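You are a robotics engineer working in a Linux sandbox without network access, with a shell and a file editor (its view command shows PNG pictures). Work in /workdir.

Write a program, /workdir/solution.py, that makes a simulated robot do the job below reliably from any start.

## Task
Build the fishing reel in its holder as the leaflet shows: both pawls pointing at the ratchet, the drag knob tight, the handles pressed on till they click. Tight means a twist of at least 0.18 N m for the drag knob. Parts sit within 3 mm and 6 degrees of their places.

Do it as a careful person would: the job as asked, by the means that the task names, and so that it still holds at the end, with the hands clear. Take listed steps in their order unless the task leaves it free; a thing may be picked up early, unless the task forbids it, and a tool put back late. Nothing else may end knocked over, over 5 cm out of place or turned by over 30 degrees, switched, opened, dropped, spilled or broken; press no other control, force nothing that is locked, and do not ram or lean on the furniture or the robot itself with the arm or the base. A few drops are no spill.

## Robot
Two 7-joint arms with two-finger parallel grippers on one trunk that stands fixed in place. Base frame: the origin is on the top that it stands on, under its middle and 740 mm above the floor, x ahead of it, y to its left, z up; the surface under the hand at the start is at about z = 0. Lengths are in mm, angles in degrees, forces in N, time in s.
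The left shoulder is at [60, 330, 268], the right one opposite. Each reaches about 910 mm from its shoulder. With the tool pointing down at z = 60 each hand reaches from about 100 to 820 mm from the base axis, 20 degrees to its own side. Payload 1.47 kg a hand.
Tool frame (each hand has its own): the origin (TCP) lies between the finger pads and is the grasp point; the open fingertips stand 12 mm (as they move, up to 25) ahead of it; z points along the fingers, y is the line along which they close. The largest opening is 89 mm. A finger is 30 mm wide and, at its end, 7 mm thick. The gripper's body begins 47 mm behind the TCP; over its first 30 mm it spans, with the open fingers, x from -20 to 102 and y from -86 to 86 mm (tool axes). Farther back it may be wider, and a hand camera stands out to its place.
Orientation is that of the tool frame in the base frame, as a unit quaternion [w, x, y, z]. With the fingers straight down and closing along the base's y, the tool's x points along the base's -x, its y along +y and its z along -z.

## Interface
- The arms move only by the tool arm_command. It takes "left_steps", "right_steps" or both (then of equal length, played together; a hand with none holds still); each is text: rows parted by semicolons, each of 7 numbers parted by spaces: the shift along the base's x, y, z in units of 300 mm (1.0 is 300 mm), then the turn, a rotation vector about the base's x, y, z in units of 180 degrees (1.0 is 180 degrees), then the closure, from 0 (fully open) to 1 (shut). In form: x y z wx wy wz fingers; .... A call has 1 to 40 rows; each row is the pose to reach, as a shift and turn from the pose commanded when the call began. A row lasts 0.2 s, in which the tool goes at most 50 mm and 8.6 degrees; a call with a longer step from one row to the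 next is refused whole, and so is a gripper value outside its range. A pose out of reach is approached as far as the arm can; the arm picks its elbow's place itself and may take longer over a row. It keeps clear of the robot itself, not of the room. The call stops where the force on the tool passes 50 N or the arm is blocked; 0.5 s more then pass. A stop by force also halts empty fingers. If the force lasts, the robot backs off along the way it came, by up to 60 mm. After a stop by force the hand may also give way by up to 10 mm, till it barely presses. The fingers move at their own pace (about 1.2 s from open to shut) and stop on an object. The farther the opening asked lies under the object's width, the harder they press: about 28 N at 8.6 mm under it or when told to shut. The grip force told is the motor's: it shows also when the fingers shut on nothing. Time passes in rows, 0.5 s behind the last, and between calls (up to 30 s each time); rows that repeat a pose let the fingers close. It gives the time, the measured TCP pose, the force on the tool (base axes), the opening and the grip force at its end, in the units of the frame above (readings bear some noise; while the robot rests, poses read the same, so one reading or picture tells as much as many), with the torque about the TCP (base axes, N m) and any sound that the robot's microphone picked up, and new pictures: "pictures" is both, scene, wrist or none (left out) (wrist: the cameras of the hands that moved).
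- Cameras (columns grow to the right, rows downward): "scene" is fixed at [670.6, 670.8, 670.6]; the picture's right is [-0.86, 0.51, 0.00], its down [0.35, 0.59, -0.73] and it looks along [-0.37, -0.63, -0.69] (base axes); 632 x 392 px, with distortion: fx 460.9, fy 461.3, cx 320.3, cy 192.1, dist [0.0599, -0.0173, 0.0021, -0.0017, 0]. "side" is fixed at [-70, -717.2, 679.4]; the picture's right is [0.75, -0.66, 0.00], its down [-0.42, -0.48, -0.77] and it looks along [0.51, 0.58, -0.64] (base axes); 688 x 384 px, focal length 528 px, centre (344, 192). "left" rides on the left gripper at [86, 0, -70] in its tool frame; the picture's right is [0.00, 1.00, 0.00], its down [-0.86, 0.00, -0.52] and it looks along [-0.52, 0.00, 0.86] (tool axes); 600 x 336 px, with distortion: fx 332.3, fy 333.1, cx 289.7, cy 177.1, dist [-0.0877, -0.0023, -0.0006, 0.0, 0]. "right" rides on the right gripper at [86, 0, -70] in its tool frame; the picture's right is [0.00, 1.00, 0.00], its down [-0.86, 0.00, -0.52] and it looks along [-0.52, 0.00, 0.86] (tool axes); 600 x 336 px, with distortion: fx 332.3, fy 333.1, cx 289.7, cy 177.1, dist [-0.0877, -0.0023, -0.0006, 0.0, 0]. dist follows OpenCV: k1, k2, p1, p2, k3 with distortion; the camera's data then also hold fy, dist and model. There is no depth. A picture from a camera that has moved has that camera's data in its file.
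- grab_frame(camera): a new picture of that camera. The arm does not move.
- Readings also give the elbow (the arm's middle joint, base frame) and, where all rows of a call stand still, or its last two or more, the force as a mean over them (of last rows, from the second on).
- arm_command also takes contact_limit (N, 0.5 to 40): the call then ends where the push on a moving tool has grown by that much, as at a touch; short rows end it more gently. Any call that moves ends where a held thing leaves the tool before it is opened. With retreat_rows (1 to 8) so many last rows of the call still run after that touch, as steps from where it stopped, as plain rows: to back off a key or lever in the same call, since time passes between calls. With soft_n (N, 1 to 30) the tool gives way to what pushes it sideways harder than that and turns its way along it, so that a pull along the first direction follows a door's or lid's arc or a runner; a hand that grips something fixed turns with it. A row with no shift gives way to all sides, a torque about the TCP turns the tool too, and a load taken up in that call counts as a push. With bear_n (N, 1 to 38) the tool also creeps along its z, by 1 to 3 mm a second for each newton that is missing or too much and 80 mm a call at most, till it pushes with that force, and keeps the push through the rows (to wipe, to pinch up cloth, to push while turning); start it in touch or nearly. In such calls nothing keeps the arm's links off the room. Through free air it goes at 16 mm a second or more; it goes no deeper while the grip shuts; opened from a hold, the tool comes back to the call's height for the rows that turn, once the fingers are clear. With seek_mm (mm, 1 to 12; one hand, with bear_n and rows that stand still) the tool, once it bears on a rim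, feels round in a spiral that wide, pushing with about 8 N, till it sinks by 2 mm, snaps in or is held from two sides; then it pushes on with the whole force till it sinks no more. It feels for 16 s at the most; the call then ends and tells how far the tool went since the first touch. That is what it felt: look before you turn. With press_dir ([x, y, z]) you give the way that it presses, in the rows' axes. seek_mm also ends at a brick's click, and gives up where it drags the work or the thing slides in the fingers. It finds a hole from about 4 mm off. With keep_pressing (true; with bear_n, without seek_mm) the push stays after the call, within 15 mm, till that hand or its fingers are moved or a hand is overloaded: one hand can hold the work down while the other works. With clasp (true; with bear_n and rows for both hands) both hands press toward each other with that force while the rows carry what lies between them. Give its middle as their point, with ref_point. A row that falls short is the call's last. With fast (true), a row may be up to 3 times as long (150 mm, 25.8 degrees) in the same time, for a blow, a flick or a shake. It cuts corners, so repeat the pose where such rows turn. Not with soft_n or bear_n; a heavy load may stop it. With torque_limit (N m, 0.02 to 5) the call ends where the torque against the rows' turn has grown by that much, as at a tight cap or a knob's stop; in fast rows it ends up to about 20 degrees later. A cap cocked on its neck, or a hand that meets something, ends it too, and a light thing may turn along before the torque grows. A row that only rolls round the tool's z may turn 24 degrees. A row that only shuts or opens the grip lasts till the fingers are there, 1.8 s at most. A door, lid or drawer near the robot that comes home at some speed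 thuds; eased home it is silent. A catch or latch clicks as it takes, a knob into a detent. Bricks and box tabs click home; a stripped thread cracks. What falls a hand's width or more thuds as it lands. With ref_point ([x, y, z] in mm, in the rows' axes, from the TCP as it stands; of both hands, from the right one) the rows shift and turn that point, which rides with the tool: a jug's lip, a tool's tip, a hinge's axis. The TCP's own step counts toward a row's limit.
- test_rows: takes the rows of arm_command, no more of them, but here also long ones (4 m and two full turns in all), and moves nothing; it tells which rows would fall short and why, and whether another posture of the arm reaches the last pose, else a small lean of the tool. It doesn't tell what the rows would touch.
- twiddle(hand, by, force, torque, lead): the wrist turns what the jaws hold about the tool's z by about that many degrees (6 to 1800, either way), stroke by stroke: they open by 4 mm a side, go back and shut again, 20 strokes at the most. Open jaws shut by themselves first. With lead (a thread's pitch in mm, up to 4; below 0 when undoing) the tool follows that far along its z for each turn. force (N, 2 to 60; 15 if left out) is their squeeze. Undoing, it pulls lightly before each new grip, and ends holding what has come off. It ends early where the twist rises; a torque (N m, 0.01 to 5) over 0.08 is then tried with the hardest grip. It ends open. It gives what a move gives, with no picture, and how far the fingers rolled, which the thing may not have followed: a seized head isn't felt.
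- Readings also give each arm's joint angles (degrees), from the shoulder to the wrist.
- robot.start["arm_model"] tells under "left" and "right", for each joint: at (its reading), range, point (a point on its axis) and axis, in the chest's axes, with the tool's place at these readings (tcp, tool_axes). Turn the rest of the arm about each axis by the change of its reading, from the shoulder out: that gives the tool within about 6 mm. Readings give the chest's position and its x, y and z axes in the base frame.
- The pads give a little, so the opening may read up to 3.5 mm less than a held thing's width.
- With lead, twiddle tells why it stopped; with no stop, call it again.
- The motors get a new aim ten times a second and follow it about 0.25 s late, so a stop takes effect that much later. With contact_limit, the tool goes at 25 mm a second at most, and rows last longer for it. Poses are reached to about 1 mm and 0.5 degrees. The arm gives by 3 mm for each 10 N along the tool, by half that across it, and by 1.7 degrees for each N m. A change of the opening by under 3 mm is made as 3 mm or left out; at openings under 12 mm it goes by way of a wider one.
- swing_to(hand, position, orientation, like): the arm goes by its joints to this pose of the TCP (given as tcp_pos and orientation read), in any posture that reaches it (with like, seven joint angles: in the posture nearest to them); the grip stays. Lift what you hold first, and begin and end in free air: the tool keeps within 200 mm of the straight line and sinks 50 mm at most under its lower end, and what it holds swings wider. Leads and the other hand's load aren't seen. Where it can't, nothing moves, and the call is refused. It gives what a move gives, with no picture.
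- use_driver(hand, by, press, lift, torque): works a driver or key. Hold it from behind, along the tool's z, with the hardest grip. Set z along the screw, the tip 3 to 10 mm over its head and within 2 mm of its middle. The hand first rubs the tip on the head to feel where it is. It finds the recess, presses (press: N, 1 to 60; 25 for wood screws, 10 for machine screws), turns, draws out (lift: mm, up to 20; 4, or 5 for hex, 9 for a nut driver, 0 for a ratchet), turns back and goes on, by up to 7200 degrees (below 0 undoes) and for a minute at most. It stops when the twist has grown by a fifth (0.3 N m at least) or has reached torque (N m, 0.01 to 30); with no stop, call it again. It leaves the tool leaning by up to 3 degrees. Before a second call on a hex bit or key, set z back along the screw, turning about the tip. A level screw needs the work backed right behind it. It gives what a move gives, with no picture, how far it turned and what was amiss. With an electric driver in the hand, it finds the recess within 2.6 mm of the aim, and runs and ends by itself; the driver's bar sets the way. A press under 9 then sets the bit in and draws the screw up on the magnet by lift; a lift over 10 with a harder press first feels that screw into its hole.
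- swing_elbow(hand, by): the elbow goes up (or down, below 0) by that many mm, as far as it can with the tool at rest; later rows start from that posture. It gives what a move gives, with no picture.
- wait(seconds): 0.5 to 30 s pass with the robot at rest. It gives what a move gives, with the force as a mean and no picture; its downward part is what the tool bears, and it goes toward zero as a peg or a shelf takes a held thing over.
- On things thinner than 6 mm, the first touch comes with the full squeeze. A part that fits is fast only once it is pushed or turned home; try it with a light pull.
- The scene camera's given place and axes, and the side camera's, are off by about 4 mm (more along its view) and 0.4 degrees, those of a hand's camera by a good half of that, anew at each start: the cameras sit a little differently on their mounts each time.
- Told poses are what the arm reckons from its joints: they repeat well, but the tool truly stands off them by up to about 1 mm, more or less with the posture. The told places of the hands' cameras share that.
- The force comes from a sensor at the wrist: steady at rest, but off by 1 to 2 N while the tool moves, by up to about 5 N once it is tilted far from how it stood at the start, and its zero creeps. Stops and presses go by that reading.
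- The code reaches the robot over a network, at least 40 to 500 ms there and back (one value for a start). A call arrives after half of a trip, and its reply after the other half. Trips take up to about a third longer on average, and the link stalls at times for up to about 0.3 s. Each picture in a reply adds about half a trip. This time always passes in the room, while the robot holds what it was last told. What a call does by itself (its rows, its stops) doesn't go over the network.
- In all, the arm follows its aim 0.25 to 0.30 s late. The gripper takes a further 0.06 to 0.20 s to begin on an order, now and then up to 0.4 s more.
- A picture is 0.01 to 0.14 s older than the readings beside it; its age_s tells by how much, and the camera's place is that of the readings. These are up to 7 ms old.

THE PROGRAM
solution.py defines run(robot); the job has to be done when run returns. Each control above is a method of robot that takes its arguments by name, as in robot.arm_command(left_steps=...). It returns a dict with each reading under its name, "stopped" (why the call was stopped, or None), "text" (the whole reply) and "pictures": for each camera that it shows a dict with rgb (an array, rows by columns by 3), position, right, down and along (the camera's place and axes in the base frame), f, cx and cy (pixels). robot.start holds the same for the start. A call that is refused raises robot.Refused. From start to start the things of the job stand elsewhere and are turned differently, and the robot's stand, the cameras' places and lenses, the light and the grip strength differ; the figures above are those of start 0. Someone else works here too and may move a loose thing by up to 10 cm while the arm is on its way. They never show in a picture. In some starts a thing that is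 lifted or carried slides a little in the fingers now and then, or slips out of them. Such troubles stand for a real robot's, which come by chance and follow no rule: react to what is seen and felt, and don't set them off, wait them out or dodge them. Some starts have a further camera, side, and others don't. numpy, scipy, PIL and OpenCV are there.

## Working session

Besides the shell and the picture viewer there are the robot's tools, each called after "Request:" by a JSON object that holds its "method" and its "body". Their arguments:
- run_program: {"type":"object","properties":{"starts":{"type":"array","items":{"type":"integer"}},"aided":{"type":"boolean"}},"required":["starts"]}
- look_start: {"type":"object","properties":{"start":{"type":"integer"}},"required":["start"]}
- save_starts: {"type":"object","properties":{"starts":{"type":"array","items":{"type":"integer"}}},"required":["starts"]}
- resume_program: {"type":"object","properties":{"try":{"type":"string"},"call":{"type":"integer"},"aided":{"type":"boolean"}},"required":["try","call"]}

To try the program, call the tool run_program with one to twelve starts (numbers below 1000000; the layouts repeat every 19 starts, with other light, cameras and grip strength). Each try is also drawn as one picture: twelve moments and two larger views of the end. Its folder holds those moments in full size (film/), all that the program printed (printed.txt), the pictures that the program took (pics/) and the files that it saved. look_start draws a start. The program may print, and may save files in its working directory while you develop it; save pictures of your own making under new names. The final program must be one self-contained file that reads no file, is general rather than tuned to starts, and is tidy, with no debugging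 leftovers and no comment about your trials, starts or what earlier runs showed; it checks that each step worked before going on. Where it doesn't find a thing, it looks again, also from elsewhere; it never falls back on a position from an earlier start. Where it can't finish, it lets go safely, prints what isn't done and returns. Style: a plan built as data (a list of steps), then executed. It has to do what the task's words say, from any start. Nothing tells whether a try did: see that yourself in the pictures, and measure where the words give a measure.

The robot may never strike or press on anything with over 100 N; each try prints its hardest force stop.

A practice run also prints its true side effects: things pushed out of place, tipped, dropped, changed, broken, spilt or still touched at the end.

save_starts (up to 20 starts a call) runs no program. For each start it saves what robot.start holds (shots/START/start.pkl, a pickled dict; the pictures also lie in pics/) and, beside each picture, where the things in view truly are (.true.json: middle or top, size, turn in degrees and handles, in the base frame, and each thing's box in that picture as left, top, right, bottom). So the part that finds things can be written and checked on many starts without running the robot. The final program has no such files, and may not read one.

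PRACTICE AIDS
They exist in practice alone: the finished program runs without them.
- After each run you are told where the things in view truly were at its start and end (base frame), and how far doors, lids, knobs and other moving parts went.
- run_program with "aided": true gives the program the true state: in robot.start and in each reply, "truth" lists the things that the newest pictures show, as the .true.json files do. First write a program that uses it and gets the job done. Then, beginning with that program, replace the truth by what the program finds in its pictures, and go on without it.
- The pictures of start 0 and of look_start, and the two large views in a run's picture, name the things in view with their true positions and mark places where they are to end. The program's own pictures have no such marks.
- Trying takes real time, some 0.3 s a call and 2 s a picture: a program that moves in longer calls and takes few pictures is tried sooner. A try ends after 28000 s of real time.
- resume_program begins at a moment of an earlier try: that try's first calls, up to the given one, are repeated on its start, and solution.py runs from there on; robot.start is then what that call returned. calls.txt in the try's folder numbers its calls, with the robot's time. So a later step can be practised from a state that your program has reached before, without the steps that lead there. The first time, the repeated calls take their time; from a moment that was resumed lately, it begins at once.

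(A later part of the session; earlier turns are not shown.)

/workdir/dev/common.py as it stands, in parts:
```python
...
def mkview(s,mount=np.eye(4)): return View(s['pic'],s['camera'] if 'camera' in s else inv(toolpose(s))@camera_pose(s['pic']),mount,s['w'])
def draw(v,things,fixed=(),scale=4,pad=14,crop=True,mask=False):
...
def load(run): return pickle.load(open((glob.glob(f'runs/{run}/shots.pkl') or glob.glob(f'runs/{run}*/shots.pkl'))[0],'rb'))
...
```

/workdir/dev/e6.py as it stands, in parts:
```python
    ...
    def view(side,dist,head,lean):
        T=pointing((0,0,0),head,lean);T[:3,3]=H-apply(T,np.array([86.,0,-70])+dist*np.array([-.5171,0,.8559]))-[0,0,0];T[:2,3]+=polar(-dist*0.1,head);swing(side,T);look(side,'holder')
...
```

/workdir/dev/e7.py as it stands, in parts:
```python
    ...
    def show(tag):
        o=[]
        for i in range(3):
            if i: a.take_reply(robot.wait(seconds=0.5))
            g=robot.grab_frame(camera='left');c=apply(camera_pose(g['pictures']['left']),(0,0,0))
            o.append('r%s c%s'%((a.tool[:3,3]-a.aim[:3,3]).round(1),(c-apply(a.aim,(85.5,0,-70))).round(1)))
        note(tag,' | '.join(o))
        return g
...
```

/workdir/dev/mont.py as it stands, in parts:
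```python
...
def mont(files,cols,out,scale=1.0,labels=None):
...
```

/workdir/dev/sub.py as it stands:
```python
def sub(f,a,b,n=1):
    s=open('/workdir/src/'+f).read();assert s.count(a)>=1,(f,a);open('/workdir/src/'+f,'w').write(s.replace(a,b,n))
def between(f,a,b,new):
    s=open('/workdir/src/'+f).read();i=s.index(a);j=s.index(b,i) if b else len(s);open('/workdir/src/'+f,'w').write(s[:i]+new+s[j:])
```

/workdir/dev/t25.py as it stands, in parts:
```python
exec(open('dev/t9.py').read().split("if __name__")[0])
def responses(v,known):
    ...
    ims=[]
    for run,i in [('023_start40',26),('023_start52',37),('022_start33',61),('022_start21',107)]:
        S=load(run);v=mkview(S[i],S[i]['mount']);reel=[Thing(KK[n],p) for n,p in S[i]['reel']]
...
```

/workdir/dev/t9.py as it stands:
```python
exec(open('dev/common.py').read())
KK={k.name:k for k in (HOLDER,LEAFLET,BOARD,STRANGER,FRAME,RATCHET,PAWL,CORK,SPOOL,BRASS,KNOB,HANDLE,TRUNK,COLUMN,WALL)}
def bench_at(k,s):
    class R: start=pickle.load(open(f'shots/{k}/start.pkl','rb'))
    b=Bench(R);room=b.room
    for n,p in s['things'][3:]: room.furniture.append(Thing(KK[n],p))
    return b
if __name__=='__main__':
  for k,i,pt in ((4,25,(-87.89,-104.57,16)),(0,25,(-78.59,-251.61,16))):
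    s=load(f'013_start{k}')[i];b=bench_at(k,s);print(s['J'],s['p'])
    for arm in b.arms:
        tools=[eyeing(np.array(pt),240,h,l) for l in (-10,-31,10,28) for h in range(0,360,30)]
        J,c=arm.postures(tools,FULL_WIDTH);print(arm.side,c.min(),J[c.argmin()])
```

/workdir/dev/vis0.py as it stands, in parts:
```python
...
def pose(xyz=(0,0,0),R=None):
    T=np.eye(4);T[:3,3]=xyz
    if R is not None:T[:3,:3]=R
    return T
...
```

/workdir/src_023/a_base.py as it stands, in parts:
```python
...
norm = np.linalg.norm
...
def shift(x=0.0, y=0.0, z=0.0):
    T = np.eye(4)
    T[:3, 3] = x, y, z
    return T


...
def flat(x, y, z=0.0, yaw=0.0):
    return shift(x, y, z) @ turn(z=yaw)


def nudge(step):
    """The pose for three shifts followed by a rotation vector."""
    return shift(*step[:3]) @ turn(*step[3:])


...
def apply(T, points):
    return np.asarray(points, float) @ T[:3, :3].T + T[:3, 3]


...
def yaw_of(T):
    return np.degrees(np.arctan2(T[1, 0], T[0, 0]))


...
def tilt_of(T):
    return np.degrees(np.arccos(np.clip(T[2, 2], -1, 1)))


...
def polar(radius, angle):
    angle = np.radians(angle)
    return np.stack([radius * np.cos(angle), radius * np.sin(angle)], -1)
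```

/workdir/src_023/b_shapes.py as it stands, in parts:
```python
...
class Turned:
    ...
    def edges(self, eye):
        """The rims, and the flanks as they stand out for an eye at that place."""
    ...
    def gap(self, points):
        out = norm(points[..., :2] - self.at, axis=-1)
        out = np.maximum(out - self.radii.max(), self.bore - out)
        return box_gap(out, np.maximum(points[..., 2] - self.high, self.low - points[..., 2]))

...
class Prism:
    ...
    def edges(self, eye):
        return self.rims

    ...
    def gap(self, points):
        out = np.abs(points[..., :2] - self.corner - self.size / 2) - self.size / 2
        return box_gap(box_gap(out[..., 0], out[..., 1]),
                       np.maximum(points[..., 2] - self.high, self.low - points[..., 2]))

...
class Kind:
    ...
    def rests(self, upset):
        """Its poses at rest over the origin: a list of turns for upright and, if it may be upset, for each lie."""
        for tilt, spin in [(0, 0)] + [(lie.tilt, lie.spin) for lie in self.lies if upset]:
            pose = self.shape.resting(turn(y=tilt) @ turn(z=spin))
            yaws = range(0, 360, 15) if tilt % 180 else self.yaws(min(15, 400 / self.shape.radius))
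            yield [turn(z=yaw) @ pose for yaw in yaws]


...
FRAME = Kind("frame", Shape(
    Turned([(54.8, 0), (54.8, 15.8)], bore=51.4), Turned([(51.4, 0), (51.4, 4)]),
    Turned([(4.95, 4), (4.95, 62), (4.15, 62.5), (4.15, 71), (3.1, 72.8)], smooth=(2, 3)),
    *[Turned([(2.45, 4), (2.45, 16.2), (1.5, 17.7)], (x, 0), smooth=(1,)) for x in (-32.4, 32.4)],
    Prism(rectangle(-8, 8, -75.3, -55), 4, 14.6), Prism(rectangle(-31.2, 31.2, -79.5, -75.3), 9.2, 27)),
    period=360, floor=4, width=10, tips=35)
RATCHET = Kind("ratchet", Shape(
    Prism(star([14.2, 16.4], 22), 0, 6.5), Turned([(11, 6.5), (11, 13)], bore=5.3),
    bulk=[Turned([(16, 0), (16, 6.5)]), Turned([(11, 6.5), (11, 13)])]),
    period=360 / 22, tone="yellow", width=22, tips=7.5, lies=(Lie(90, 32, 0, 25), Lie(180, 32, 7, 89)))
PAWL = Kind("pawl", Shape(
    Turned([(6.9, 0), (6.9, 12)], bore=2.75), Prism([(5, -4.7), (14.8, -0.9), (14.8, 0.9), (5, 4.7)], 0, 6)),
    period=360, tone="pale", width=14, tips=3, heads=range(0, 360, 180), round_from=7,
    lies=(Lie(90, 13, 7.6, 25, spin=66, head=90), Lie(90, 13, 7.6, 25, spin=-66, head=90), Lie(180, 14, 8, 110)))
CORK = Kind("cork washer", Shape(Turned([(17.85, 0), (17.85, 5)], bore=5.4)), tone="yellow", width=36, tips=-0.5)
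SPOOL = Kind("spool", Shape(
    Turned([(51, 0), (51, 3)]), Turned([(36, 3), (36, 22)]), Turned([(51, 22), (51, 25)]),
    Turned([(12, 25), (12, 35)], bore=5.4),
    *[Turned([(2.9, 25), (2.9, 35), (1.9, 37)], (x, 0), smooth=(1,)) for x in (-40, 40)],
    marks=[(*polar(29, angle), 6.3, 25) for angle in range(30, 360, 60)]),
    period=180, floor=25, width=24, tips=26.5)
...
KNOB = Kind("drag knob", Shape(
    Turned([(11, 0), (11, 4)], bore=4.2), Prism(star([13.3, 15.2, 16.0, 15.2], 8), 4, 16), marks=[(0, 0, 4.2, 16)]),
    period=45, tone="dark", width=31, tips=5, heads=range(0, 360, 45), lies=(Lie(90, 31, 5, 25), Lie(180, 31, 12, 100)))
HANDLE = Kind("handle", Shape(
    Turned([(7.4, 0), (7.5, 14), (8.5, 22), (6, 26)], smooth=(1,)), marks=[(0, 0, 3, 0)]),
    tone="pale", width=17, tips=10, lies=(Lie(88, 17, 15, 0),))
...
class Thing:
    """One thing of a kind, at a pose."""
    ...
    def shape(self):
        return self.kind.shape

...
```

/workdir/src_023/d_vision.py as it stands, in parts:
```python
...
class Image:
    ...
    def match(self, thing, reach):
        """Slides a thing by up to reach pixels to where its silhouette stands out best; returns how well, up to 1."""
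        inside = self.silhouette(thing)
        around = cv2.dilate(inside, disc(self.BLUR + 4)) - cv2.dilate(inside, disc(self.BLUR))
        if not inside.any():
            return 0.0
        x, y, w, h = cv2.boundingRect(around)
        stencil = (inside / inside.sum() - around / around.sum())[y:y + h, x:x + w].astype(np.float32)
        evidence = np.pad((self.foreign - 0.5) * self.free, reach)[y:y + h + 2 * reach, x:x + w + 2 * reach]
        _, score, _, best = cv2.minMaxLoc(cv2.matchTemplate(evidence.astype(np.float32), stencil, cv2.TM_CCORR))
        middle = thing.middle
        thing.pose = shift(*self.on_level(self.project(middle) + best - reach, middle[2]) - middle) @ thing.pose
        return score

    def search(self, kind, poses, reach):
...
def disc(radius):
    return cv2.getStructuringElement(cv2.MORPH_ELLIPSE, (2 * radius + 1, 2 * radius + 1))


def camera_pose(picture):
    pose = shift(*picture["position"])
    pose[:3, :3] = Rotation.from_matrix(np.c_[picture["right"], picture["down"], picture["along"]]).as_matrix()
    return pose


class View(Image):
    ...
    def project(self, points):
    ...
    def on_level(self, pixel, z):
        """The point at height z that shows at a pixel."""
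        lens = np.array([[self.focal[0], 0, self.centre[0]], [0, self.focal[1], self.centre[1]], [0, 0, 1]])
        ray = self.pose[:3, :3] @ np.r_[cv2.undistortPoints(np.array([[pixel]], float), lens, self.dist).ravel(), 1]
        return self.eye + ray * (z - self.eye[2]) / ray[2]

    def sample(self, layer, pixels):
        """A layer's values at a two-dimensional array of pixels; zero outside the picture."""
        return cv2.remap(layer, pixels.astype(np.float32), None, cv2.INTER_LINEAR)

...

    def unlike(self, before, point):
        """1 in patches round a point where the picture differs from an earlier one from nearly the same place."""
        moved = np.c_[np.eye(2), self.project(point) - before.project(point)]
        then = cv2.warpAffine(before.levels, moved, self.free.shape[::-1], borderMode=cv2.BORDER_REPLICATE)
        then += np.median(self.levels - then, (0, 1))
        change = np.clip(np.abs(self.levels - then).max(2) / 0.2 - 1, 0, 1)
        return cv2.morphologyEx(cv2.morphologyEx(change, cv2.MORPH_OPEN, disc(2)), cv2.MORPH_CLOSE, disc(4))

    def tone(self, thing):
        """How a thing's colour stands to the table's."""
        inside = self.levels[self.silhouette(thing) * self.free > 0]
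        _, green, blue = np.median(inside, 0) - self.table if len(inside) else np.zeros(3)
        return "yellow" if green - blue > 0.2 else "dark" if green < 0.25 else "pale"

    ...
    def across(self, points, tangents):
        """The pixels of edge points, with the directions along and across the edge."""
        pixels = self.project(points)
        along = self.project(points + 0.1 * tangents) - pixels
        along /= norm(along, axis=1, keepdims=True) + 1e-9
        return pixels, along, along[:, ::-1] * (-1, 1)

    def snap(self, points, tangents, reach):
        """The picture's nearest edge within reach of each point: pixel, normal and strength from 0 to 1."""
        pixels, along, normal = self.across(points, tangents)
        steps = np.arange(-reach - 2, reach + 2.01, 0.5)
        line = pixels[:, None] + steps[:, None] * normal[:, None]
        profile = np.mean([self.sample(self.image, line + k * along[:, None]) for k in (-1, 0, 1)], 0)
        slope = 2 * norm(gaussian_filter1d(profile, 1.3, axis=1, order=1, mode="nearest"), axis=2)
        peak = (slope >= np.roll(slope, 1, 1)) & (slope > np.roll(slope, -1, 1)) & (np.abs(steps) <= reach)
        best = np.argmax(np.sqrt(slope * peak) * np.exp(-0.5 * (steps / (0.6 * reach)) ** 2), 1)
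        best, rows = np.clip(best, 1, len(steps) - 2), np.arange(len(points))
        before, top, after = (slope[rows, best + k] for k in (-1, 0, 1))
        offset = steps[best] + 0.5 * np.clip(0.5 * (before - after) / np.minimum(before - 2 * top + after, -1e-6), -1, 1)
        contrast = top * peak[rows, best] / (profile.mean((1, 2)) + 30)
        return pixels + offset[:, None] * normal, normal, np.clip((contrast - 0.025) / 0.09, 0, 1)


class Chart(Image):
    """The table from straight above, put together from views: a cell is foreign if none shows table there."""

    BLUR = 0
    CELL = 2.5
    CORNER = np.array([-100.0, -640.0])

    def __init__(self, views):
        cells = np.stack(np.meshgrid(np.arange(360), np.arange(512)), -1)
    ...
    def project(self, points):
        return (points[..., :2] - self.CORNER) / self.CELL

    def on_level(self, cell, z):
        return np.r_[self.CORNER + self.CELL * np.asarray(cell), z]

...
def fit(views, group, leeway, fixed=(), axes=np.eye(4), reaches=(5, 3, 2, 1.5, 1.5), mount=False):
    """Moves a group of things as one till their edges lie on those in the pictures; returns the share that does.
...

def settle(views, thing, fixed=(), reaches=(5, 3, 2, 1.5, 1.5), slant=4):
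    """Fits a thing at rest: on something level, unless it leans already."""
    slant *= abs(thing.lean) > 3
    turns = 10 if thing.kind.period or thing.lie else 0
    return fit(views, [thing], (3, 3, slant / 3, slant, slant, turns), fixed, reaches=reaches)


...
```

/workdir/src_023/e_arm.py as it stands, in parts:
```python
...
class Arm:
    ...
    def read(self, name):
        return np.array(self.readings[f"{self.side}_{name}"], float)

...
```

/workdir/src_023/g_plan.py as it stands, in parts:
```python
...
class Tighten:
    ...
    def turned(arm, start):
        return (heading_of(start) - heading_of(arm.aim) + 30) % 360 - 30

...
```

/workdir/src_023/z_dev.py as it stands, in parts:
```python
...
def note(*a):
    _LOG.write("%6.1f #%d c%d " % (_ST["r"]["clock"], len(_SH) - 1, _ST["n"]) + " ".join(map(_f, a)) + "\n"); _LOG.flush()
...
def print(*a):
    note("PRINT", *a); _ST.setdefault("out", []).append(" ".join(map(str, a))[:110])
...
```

View /tmp/m.png

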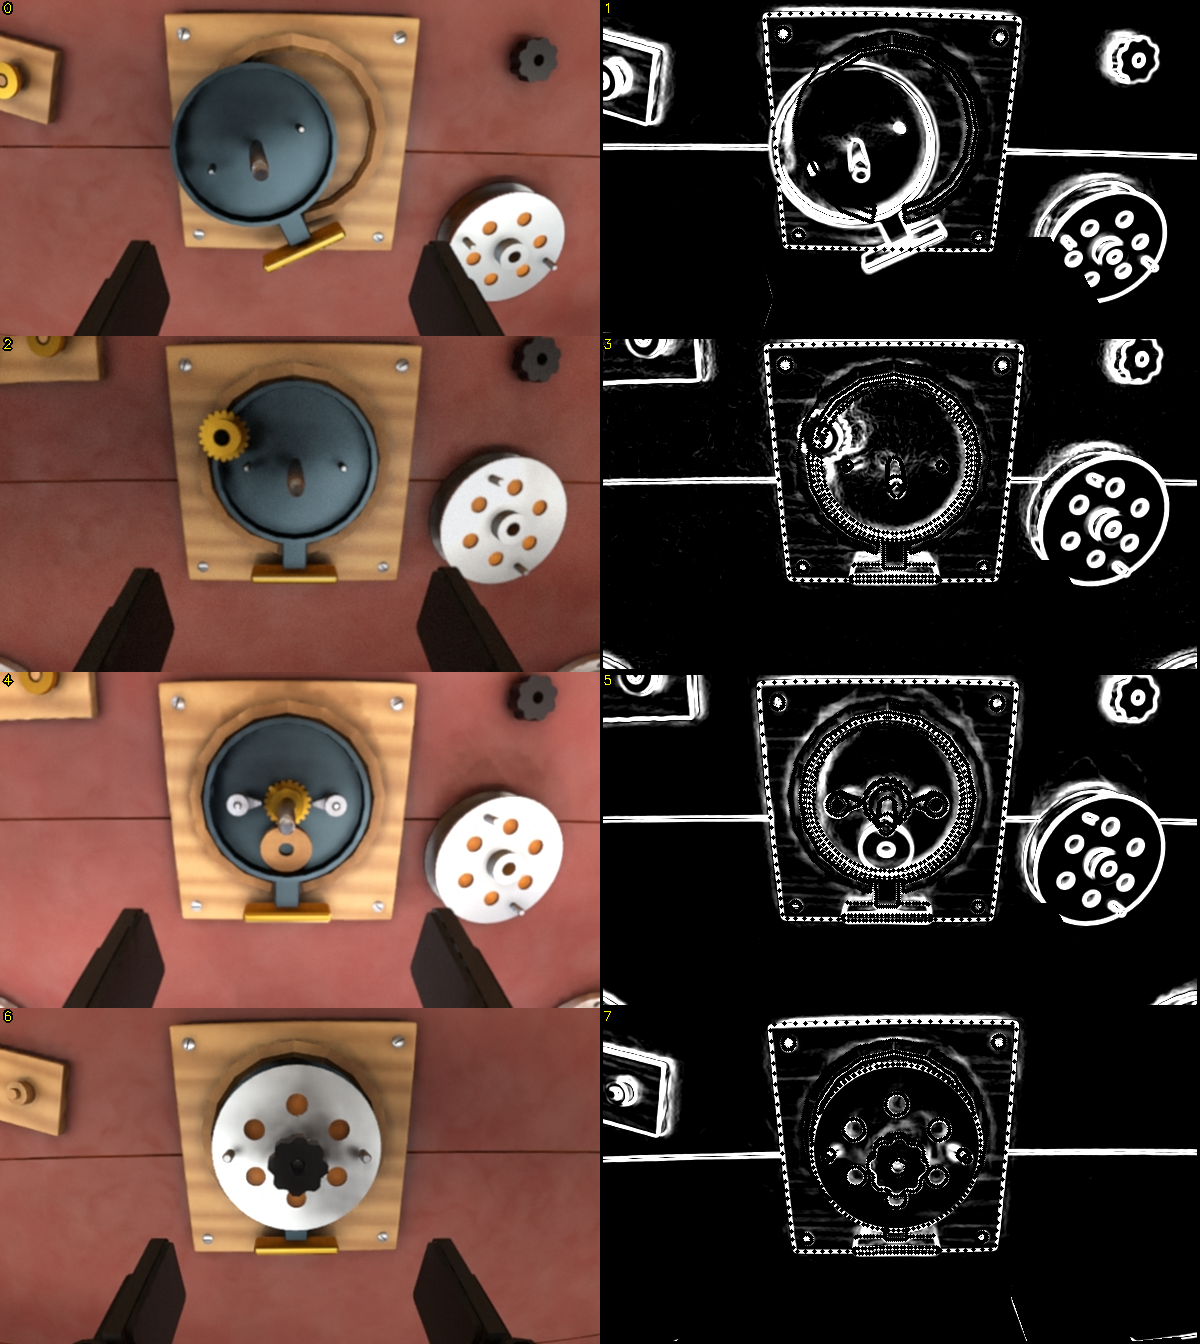

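```bash
cd /workdir && grep -n "DROP\|slipped\|recognise" runs/022_start21/log.txt runs/022_start33/log.txt runs/020_start6/log.txt runs/020_start10/log.txt runs/022_start37/log.txt runs/022_start28/log.txt | grep -A1 slipped | cut -c6-170; cat > dev/t26.py <<'EOF'
exec(open('dev/t9.py').read().split("if __name__")[0])
S=load('023_start40');v=mkview(S[26],S[26]['mount'])
for k in (FRAME,SPOOL,RATCHET,PAWL,CORK,KNOB,HANDLE):
    t=Thing(k,flat(370,60,20));t0=time.time()
    for i in range(20): P,T=v.edges(t,[t])
    t1=time.time()
    for i in range(5): fit([v],[Thing(k,t.pose)],(3,3,3,9,9,10))
    print(k.name,len(P),len(k.shape.edges(v.eye)[0]),round((t1-t0)*50,1),'ms fit',round((time.time()-t1)*200),sum(len(r) for r in k.rests(True)))
EOF
python3 dev/t26.py
```

```text
022_start21/log.txt:47: 143.7 #22 c95 PRINT put the frame on the holder: the frame slipped out of the fingers
022_start21/log.txt:69: 204.4 #34 c137 recognise [270.  222.5   0. ] [[frame[269.99 220.23 -0.00 y89.6 t0.0] 0.78] [spool[267.73 216.98 0.00 y51.9 t0.0] 0.23]] 0.83

022_start21/log.txt:291: 927.2 #106 c545 PRINT put the handle on the spool: the handle slipped out of the fingers
022_start21/log.txt:314: 993.3 #119 c590 recognise [488.64 -95.87   0.  ] [[handle[476.52 -91.61 7.73 y-16.6 t88.0] 0.79] [handle[501.02 -97.66 7.73 y168.9 t88.0] 0.

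022_start21/log.txt:336:1067.8 #127 c632 PRINT put the handle on the spool: the handle slipped out of the fingers
022_start21/log.txt:345:1080.5 #129 c640 recognise [292.56  49.02  14.43] [] 0.35

022_start21/log.txt:415:1275.4 #154 c764 PRINT put the handle on the spool: the handle slipped out of the fingers
022_start21/log.txt:438:1339.1 #167 c810 recognise [ 444.83 -154.3     0.  ] [[handle[447.94 -166.47 7.73 y105.6 t88.0] 0.65] [handle[440.47 -142.24 7.73 y-71.3 t88.

022_start33/log.txt:151: 477.0 #60 c277 PRINT put the cork washer on the frame: the cork washer slipped out of the fingers
022_start33/log.txt:160: 488.3 #62 c285 recognise [293.24   1.71  19.86] [[cork washer[293.05 1.03 19.86 y0.0 t0.0] 0.49]] 0.64

020_start6/log.txt:82: 277.5 #37 c163 PRINT put the ratchet on the frame: the ratchet slipped out of the fingers
020_start6/log.txt:85: 285.9 #38 c168 recognise [ 488.35 -130.8    16.  ] [[drag knob[487.34 -124.44 0.00 y-4.7 t0.0] 0.62] [cork washer[483.45 -123.28 0.00 y0.0 t0.

020_start10/log.txt:106: 323.3 #41 c188 PRINT put the pawl on the frame: the pawl slipped out of the fingers
020_start10/log.txt:128: 389.8 #48 c224 recognise [ 168.75 -347.27   16.  ] [] 0.01

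020_start10/log.txt:252: 783.0 #83 c485 PRINT put the pawl on the frame: the pawl slipped out of the fingers
020_start10/log.txt:255: 788.8 #84 c489 recognise [ 415.62 -199.73   16.  ] [[drag knob[414.75 -197.53 0.00 y16.8 t0.0] 0.64] [cork washer[411.92 -194.95 0.00 y0.0 t

022_start37/log.txt:285: 891.8 #88 c490 PRINT put the handle on the spool: the handle slipped out of the fingers
022_start37/log.txt:309: 967.1 #101 c537 recognise [ 259.42 -261.69    0.  ] [[handle[261.21 -260.22 0.00 y0.0 t0.0] 0.80]] 0.84
022_start37/log.txt:318: 993.4 #103 c550 PRINT put the handle on the spool: the handle slipped out of the fingers
022_start37/log.txt:344:1073.4 #116 c599 recognise [ 317.05 -112.33    0.  ] [[handle[329.59 -106.81 7.73 y-156.6 t88.0] 0.73] [handle[306.08 -116.70 7.73 y22.4 t88.

022_start28/log.txt:145: 402.9 #50 c252 PRINT put the pawl on the frame: the pawl slipped out of the fingers
022_start28/log.txt:170: 487.0 #60 c302 recognise [200. 140.   0.] [[pawl[199.36 139.87 0.00 y161.3 t0.0] 0.76]] 0.80
022_start28/log.txt:178: 509.0 #63 c316 PRINT put the pawl on the frame: the pawl slipped out of the fingers
022_start28/log.txt:205: 574.5 #76 c364 recognise [281.74  50.07   0.  ] [[pawl[281.35 56.32 6.86 y-17.6 t90.0] 0.60] [pawl[280.45 50.61 12.00 y-6.5 t180.0] 0.37] [p
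frame 650 984 12.6 ms fit 80 77
spool 491 984 7.4 ms fit 50 23
ratchet 235 314 2.1 ms fit 19 30
pawl 99 136 1.0 ms fit 12 96
cork washer 143 190 1.2 ms fit 13 1
drag knob 107 268 1.8 ms fit 16 30
handle 93 133 0.9 ms fit 11 25
```

```bash
cd /workdir && cat > dev/hunt.py <<'EOF'
class Sketch(View):
    """A view in which things are matched by their edges alone, but not to those of things that are known."""

    NORMALS = polar(1, np.arange(0, 180, 22.5))

    def __init__(self, view, known):
        vars(self).update(vars(view))
        smooth = cv2.GaussianBlur(self.image, (0, 0), 0.8)
        right, down = (cv2.Sobel(smooth, cv2.CV_32F, *order, scale=1 / 8) for order in ((1, 0), (0, 1)))
        slopes = np.array([norm(right * x + down * y, axis=2) for x, y in self.NORMALS], np.float32)
        steepest = slopes.max(0) + 1e-6
        strength = np.clip((steepest / (smooth.mean(2) + 30) - 0.025) / 0.09, 0, 1) * self.free
        grid = np.stack(np.meshgrid(*map(np.arange, self.free.shape[::-1])), -1)
        pixels, along, normals = map(np.vstack, zip(*[self.outline(thing, known) for thing in known]))
        self.layers = []
        for normal, slope in zip(self.NORMALS, slopes):
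            ridge = slope >= np.maximum(self.sample(slope, grid + normal), self.sample(slope, grid - normal))
            layer = (strength * ridge * (slope / steepest) ** 4).astype(np.float32)
            alike = np.abs(normals @ normal) > 0.8
            strokes = pixels[alike, None] + along[alike, None] * np.array([[-5], [5]])
            cv2.polylines(layer, list(np.round(strokes).astype(np.int32)), False, 0, 3)
            self.layers.append(np.max([cv2.dilate(layer, disc(off)) * np.exp(-off ** 2 / 7) for off in range(5)], 0))
        self.layers = np.pad(np.array(self.layers, np.float32), ((0, 0), (M, M), (M, M)))

    def outline(self, thing, solids):
        points, tangents = self.edges(thing, solids)
        return self.across(apply(thing.pose, points), tangents @ thing.pose[:3, :3].T)

    def match(self, thing, reach):
        pixels, _, normals = self.outline(thing, [thing])
        if not len(pixels): return 0.0
        layers = np.abs(normals @ self.NORMALS.T).argmax(1)
        total = sum(self.layers[layer, y:y + 2 * reach + 1, x:x + 2 * reach + 1]
                    for layer, (x, y) in zip(layers, np.round(pixels).astype(int) + M - reach))
        _, score, _, best = cv2.minMaxLoc(total / max(len(pixels), 0.4 * len(thing.shape.edges(self.eye)[0])))
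        middle = thing.middle
        thing.pose = shift(*self.on_level(self.project(middle) + best - reach, middle[2]) - middle) @ thing.pose
        return score
M=100
LOOSE=dict(reaches=(7,5,4,3,2,1.5,1.5))
def variants(thing,eye):
    ray=(eye-thing.middle)/norm(eye-thing.middle)
    steps=[(*ray*d,0,0,0) for d in(-20,-10,10,20)]+[(0,0,0,*polar(16,way),0) for way in range(0,360,60)]+[(0,0,0,0,0,y) for y in (-15,15) if thing.kind.period or thing.lie]
    return [shift(*thing.middle)@nudge(s)@shift(*-thing.middle)@thing.pose for s in steps]
def hunt(views,kind,points,known,reach=40,keep=24):
    sk=[Sketch(v,known) for v in views]
    def score(t):
        turns=10*bool(kind.period or t.lie)
        s=fit(views,[t],(3,3,3,6,6,turns),known,**LOOSE)
        m=np.mean([k.match(Thing(kind,t.pose),0) for k in sk]);t.info=(round(s,2),round(m,2),views[0].tone(t))
        return np.sqrt(s*m)*(1 if kind.tone in("",views[0].tone(t)) else .8)
    cov={}
    for p in points:
        for rests in kind.rests(True):
            f={t:sk[0].match(t,reach) for t in [Thing(kind,shift(*p)@r) for r in rests]}
            cov.update(sorted(f.items(),key=lambda i:-i[1])[:3])
    sc={t:score(t) for t in sorted(cov,key=cov.get)[-keep:]};done=set()
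    for _ in range(5):
        t=max([t for t in sc if t not in done],key=sc.get);done.add(t)
        vs={o:score(o) for o in [Thing(kind,p) for p in variants(t,views[0].eye)]}
        b=max(vs,key=vs.get)
        if vs[b]>sc[t]+.01: sc[b]=vs[b]
    return sorted(sc.items(),key=lambda i:-i[1])
def seeds(spot,known,kind):
    step=50+kind.shape.radius/2
    out=[]
    for x in np.arange(-2,3)*step:
        for y in np.arange(-2,3)*step:
            if np.hypot(x,y)>130: continue
            p=np.r_[spot[:2]+(x,y),0];L={0}
            for t in known:
                if t.kind.floor and t.gap(np.r_[p[:2],t.pose[2,3]+t.kind.floor])<step*.7: L.add(round((t.pose[2,3]+t.kind.floor)/20)*20)
            out+=[np.r_[p[:2],z+4] for z in L]
    return out
EOF
cat > dev/t27.py <<'EOF'
exec(open('dev/t9.py').read().split("if __name__")[0]);exec(open('dev/hunt.py').read())
CASES=[('023_start40',26,FRAME,(363,82)),('023_start43',26,FRAME,(297,152)),('023_start45',26,FRAME,(308,-32)),('023_start49',83,FRAME,(375,-150)),('023_start55',27,FRAME,(374,-48)),('023_start52',37,RATCHET,(353,58)),('022_start33',61,CORK,(334,11)),('023_start42',77,PAWL,(381,-160)),('020_start6',38,RATCHET,(376,50))]
def f(t): return '[%.1f %.1f %.1f y%.0f t%.0f]'%(*t.pose[:3,3],yaw_of(t.pose),tilt_of(t.pose))
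if __name__=='__main__':
    ims=[]
    for run,i,kind,spot in [CASES[int(a)] for a in sys.argv[1:]] or CASES:
        S=load(run);v=mkview(S[i],S[i]['mount']);reel=[Thing(KK[n],p) for n,p in S[i]['reel']];t0=time.time()
        r=hunt([v],kind,seeds(np.array(spot),reel,kind),reel,int(40+kind.shape.radius/3))
        far=[x for x in r if norm(x[0].middle[:2]-r[0][0].middle[:2])>20][:1]
        print(run,[(f(t),round(float(s),2),*map(str,t.info)) for t,s in r[:1]+far],round(time.time()-t0))
        ims.append(cv2.resize(draw(v,[r[0][0]],reel,3),(400,400)))
    mont(ims,3,'/tmp/m.png',1)
EOF
python3 dev/t27.py
```

```text
023_start40 [('[367.4 74.8 23.5 y-64 t8]', 0.77, '0.77', '0.76', 'dark'), ('[317.9 -62.0 24.3 y-36 t2]', 0.15, '0.13', '0.16', 'dark')] 27
023_start43 [('[302.2 164.7 9.8 y-67 t12]', 0.76, '0.74', '0.79', 'dark'), ('[268.9 169.7 6.4 y47 t1]', 0.24, '0.2', '0.27', 'dark')] 22
023_start45 [('[266.3 -3.5 11.7 y-27 t14]', 0.67, '0.63', '0.71', 'dark'), ('[309.3 92.7 4.8 y-89 t6]', 0.18, '0.17', '0.2', 'dark')] 26
023_start49 [('[357.1 -165.2 23.5 y-109 t0]', 0.78, '0.8', '0.77', 'dark'), ('[337.0 -171.6 2.5 y-100 t2]', 0.25, '0.22', '0.28', 'dark')] 27
023_start55 [('[380.2 -60.0 20.9 y-99 t6]', 0.73, '0.8', '0.67', 'dark'), ('[330.4 -59.1 -0.6 y175 t3]', 0.21, '0.24', '0.18', 'dark')] 27
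023_start52 [('[345.3 46.4 25.9 y23 t6]', 0.52, '0.52', '0.52', 'yellow'), ('[382.8 142.8 40.4 y-2 t92]', 0.37, '0.45', '0.47', 'dark')] 8
022_start33 [('[294.7 0.9 24.2 y0 t8]', 0.75, '0.82', '0.68', 'yellow'), ('[389.9 -68.0 3.9 y-0 t1]', 0.31, '0.64', '0.15', 'yellow')] 4
023_start42 [('[368.1 -153.1 11.2 y135 t92]', 0.71, '0.73', '0.7', 'pale'), ('[271.1 -244.8 10.8 y-133 t83]', 0.46, '0.56', '0.6', 'dark')] 8
020_start6 [('[550.7 54.8 20.7 y-2 t93]', 0.5, '0.62', '0.63', 'pale'), ('[381.9 -44.5 41.1 y64 t99]', 0.31, '0.33', '0.3', 'yellow')] 5
```

View /tmp/m.png

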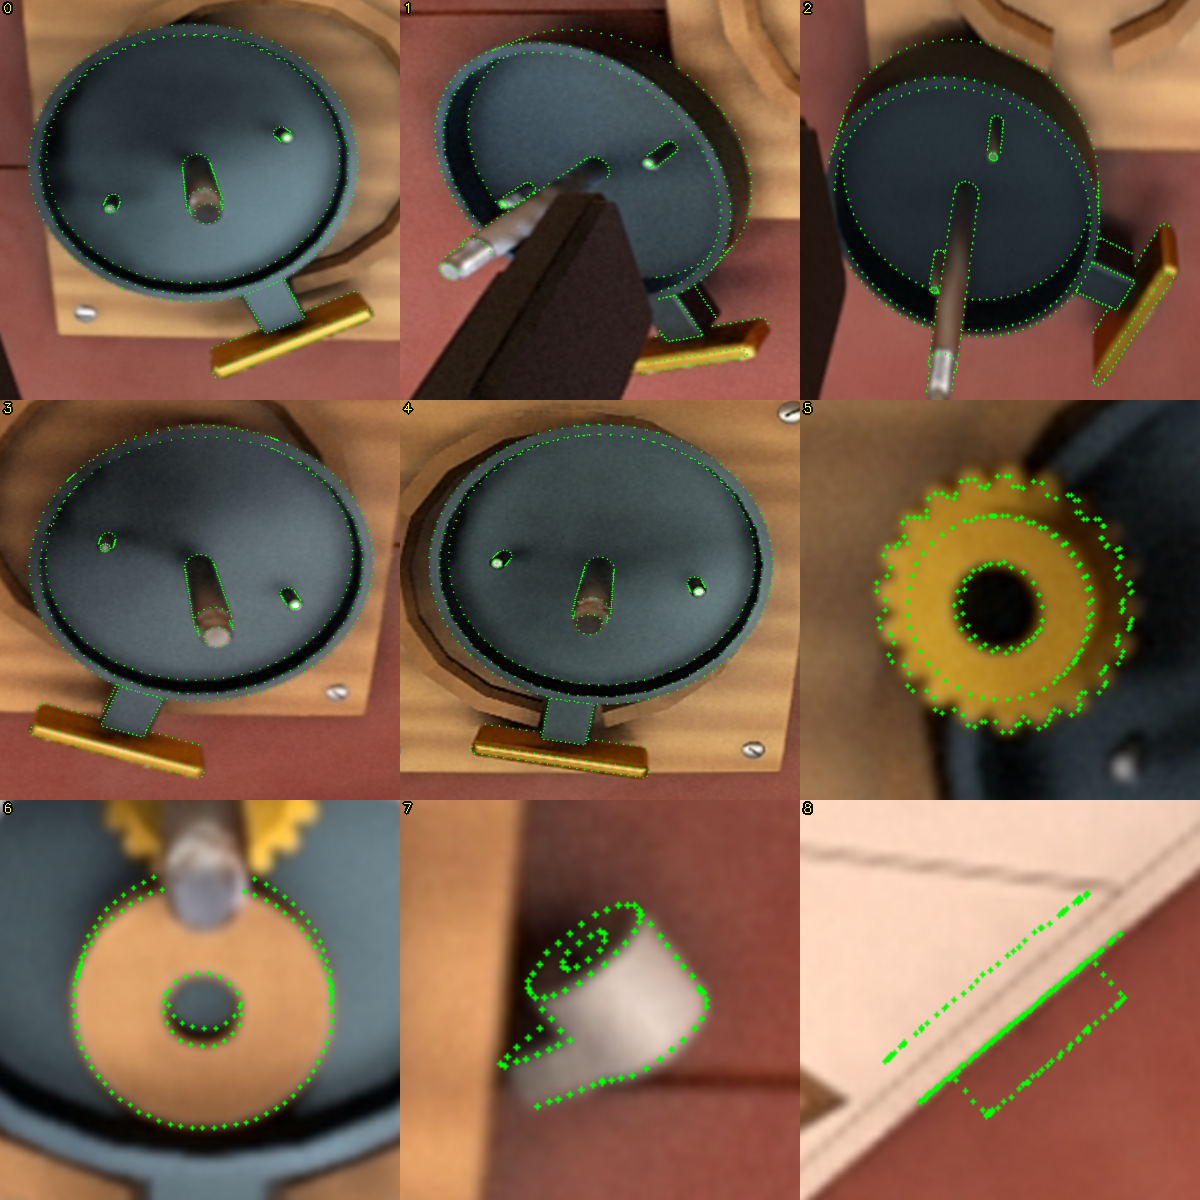

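```bash
cd /workdir && cat dev/sub.py && cat > /tmp/e1.py <<'EOF'
exec(open('dev/sub.py').read())
# ---- vision
between('d_vision.py','    def unlike(self, before, point):','    def tone(self, thing):','')
sub('d_vision.py','''        _, score, _, best = cv2.minMaxLoc(cv2.matchTemplate(evidence.astype(np.float32), stencil, cv2.TM_CCORR))
        middle = thing.middle
        thing.pose = shift(*self.on_level(self.project(middle) + best - reach, middle[2]) - middle) @ thing.pose
        return score
''','''        return self.slide(thing, cv2.matchTemplate(evidence.astype(np.float32), stencil, cv2.TM_CCORR))

    def slide(self, thing, scores):
        """Moves a thing on its level by as many pixels as the best score lies off the middle one; returns that score."""
        _, score, _, best = cv2.minMaxLoc(scores)
        middle = thing.middle
        thing.pose = shift(*self.on_level(self.project(middle) + best - len(scores) // 2, middle[2]) - middle) @ thing.pose
        return score
''')
sub('d_vision.py','''class Chart(Image):''','''class Sketch(View):
    """A view in which things are matched by their edges alone, and only to edges that no known thing accounts for."""

    NORMALS = polar(1, np.arange(0, 180, 22.5))
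    MARGIN = 80

    def __init__(self, view, known):
        vars(self).update(vars(view))
        self.known = known
        smooth = cv2.GaussianBlur(self.image, (0, 0), 0.8)
        right, down = (cv2.Sobel(smooth, cv2.CV_32F, *order, scale=1 / 8) for order in ((1, 0), (0, 1)))
        slopes = np.array([norm(right * x + down * y, axis=2) for x, y in self.NORMALS], np.float32)
        steepest = slopes.max(0) + 1e-6
        strength = edge_strength(steepest, smooth.mean(2)) * self.free
        grid = np.stack(np.meshgrid(*map(np.arange, self.free.shape[::-1])), -1)
        pixels, along, normals = map(np.vstack, zip(*[self.outline(thing, known) for thing in known]))
        self.layers = []
        for normal, slope in zip(self.NORMALS, slopes):
            ridge = slope >= np.maximum(self.sample(slope, grid + normal), self.sample(slope, grid - normal))
            layer = (strength * ridge * (slope / steepest) ** 4).astype(np.float32)
            strokes = (pixels[:, None] + along[:, None] * [[-5], [5]])[np.abs(normals @ normal) > 0.8]
            cv2.polylines(layer, list(np.round(strokes).astype(np.int32)), False, 0, 3)
            spread = np.max([cv2.dilate(layer, disc(off)) * np.exp(-off ** 2 / 7) for off in range(5)], 0)
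            self.layers.append(np.pad(spread.astype(np.float32), self.MARGIN))

    def outline(self, thing, solids):
        points, tangents = self.edges(thing, solids)
        return self.across(apply(thing.pose, points), tangents @ thing.pose[:3, :3].T)

    def match(self, thing, reach):
        """Slides a thing to where its edges, of all directions alike, are met best; returns how well, up to 1."""
        pixels, _, normals = self.outline(thing, [thing])
        if not len(pixels):
            return 0.0
        ways = np.abs(normals @ self.NORMALS.T).argmax(1)
        weights = 1 / (np.bincount(ways)[ways] + len(ways) / 12)
        weights *= min(3 * len(ways) / len(thing.shape.edges(self.eye)[0]), 1) / weights.sum()
        corners, size = np.round(pixels).astype(int) + self.MARGIN - reach, 2 * reach + 1
        return self.slide(thing, sum(weight * self.layers[way][y:y + size, x:x + size]
                                     for weight, way, (x, y) in zip(weights.tolist(), ways, corners)))


class Chart(Image):''')
sub('d_vision.py','''        contrast = top * peak[rows, best] / (profile.mean((1, 2)) + 30)
        return pixels + offset[:, None] * normal, normal, np.clip((contrast - 0.025) / 0.09, 0, 1)
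''','''        return pixels + offset[:, None] * normal, normal, edge_strength(top * peak[rows, best], profile.mean((1, 2)))
''')
sub('d_vision.py','''def camera_pose(picture):''','''def edge_strength(slope, brightness):
    return np.clip((slope / (brightness + 30) - 0.025) / 0.09, 0, 1)


def camera_pose(picture):''')
s=open('src/d_vision.py').read()
s=s[:s.index('def settle(')]+'''def settle(views, thing, fixed=(), reaches=(5, 3, 2, 1.5, 1.5), slant=0):
    """Fits a thing at rest: on something level, unless it leans already or is given leeway to slant."""
    slant = slant or 4 * (abs(thing.lean) > 3)
    turns = 10 if thing.kind.period or thing.lie else 0
    return fit(views, [thing], (3, 3, slant / 2.5, slant, slant, turns), fixed, reaches=reaches)


def best_of(scores, count):
    """The entries with the highest scores, the best first."""
    return dict(sorted(scores.items(), key=lambda entry: -entry[1])[:count])


def placings(view, kind, point, upset, reach, count):
    """For each way in which a part can rest near a point, the few that match the view best, and how well."""
    covers = {}
    for rests in kind.rests(upset):
        things = [Thing(kind, shift(*point) @ rest) for rest in rests]
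        covers.update(best_of({thing: view.match(thing, reach) for thing in things}, count))
    return covers


def likeness(views, thing, fixed, **options):
    """Fits a thing and tells how much its edges, its outline and its colour are like what the views show."""
    share = settle(views, thing, fixed, **options)
    cover = np.mean([view.match(Thing(thing.kind, thing.pose), 0) for view in views])
    return share * cover * (1 if thing.kind.tone in ("", views[0].tone(thing)) else 0.65) * (thing.bottom > -5)


def recognise(view, point, kinds, dropped, fixed):
    """The thing of one of the kinds that rests on the table near a point, or None."""
    covers = {}
    for kind in kinds:
        covers.update(placings(view, kind, point, kind in dropped or kind is HANDLE, int(20 + kind.shape.radius / 2), 24))
    least = max(max(covers.values()) - 0.15, 0.35)
    scores = {thing: likeness([view], thing, fixed) for thing, cover in covers.items() if cover > least}
    note("recognise", point, ranking(scores, list(scores.values())), least)
    return max(scores, key=scores.get) if scores and max(scores.values()) > 0.34 else None


def variants(thing, eye):
    """Things that look much like this one from a place: four farther or nearer, and others tipped or turned."""
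    ray = (eye - thing.middle) / norm(eye - thing.middle)
    steps = [(*ray * way, 0, 0, 0) for way in (-20, -10, 10, 20)]
    steps += [(0, 0, 0, *polar(16, way), 0) for way in range(0, 360, 60)] + [(0, 0, 0, 0, 0, yaw) for yaw in (-15, 15)]
    return [Thing(thing.kind, shift(*thing.middle) @ nudge(step) @ shift(*-thing.middle) @ thing.pose) for step in steps]


def trace(sketches, starts):
    """Fits things freely, and variants of the best ones; returns their likeness, the best first."""
    def fitted(things):
        return {thing: likeness(sketches, thing, sketches[0].known, reaches=(7, 5, 4, 3, 2, 1.5, 1.5), slant=7)
                for thing in things}

    waiting, done = fitted(starts), {}
    for _ in range(5):
        thing = max(waiting, key=waiting.get)
        done[thing] = waiting.pop(thing)
        waiting.update({other: score for other, score in best_of(fitted(variants(thing, sketches[0].eye)), 1).items()
                        if score > done[thing] + 0.01 or not waiting})
    note("trace", len(sketches), ranking({**waiting, **done}, [*waiting.values(), *done.values()]))
    return best_of({**waiting, **done}, None)


def distinct(things):
    """The first of the things that lie at about the same place and point about the same way."""
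    kept = []
    for thing in things:
        if all(norm(thing.middle - other.middle) > 25 or thing.pose[:3, 2] @ other.pose[:3, 2] < 0.9
               or (thing.kind.period == 360 and thing.pose[:3, 0] @ other.pose[:3, 0] < 0.8) for other in kept):
            kept.append(thing)
    return kept


'''
open('src/d_vision.py','w').write(s)
EOF
python3 /tmp/e1.py
cat > dev/t27.py <<'EOF'
exec(open('dev/t9.py').read().split("if __name__")[0])
def ranking(*a): pass
CASES=[('023_start40',26,FRAME,(363,82)),('023_start43',26,FRAME,(297,152)),('023_start45',26,FRAME,(308,-32)),('023_start49',83,FRAME,(375,-150)),('023_start55',27,FRAME,(374,-48)),('023_start52',37,RATCHET,(353,58)),('022_start33',61,CORK,(334,11)),('023_start42',77,PAWL,(381,-160)),('020_start6',38,RATCHET,(376,50))]
def f(t): return '[%.1f %.1f %.1f y%.0f t%.0f]'%(*t.pose[:3,3],yaw_of(t.pose),tilt_of(t.pose))
def seeds(spot,known,kind):
    step=50+kind.shape.radius/2
    out=[]
    for x in np.arange(-2,3)*step:
        for y in np.arange(-2,3)*step:
            if np.hypot(x,y)>130: continue
            p=np.r_[spot[:2]+(x,y),0];L={0}
            for t in known:
                if t.kind.floor and t.gap(np.r_[p[:2],t.pose[2,3]+t.kind.floor])<step*.7: L.add(round((t.pose[2,3]+t.kind.floor)/20)*20)
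            out+=[np.r_[p[:2],z+4] for z in L]
    return out
def first(v,kind,pts,known):
    sk=Sketch(v,known);cov={}
    for p in pts: cov.update(placings(sk,kind,p,True,int(40+kind.shape.radius/3),3))
    return sk,trace([sk],best_of(cov,24))
def second(sk,r,v2):
    return trace([sk,Sketch(v2,sk.known)],[o for t in distinct(r)[:4] for o in [t,*variants(t,sk.eye)[:4]]])
if __name__=='__main__':
    for run,i,kind,spot in [CASES[int(a)] for a in sys.argv[1:]] or CASES:
        S=load(run);v=mkview(S[i],S[i]['mount']);reel=[Thing(KK[n],p) for n,p in S[i]['reel']];t0=time.time()
        sk,r=first(v,kind,seeds(np.array(spot),reel,kind),reel)
        print(run,[(f(t),round(float(r[t]),2)) for t in distinct(r)[:3]],round(time.time()-t0))
EOF
python3 dev/t27.py
```

```text
def sub(f,a,b,n=1):
    s=open('/workdir/src/'+f).read();assert s.count(a)>=1,(f,a);open('/workdir/src/'+f,'w').write(s.replace(a,b,n))
def between(f,a,b,new):
    s=open('/workdir/src/'+f).read();i=s.index(a);j=s.index(b,i) if b else len(s);open('/workdir/src/'+f,'w').write(s[:i]+new+s[j:])
023_start40 [('[367.4 74.8 23.5 y-64 t8]', 0.59), ('[328.0 60.5 4.6 y-164 t6]', 0.02), ('[354.1 22.6 5.0 y-141 t1]', 0.02)] 29
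023_start43 [('[302.1 164.8 9.6 y-67 t11]', 0.58), ('[270.1 169.2 4.5 y62 t4]', 0.06), ('[364.4 165.1 21.1 y81 t2]', 0.04)] 23
023_start45 [('[266.2 -3.5 11.7 y-27 t14]', 0.46), ('[315.2 88.5 18.4 y-84 t2]', 0.03), ('[306.2 -94.1 1.4 y-116 t3]', 0.02)] 27
023_start49 [('[357.1 -165.2 23.4 y-109 t0]', 0.62), ('[357.1 -165.2 23.4 y71 t0]', 0.45), ('[337.0 -169.0 2.2 y-98 t2]', 0.06)] 28
023_start55 [('[380.2 -60.0 20.9 y-99 t6]', 0.54), ('[380.2 -60.0 20.9 y81 t6]', 0.46), ('[331.7 -58.7 1.4 y16 t3]', 0.05)] 25
023_start52 [('[349.0 42.6 49.2 y-172 t173]', 0.28), ('[345.2 46.6 25.2 y-25 t7]', 0.27), ('[346.5 48.3 17.0 y-166 t179]', 0.18)] 7
022_start33 [('[294.7 0.9 24.3 y0 t9]', 0.57), ('[389.9 -68.0 4.0 y-0 t2]', 0.1), ('[239.6 15.3 21.2 y1 t23]', 0.08)] 5
023_start42 [('[368.1 -153.1 11.1 y135 t92]', 0.48), ('[376.7 -144.9 10.6 y135 t88]', 0.37), ('[371.7 -149.4 15.8 y134 t175]', 0.3)] 8
020_start6 [('[379.8 45.1 32.8 y177 t172]', 0.32), ('[378.0 50.4 28.5 y176 t92]', 0.18), ('[367.9 -35.2 22.4 y61 t102]', 0.1)] 3
```

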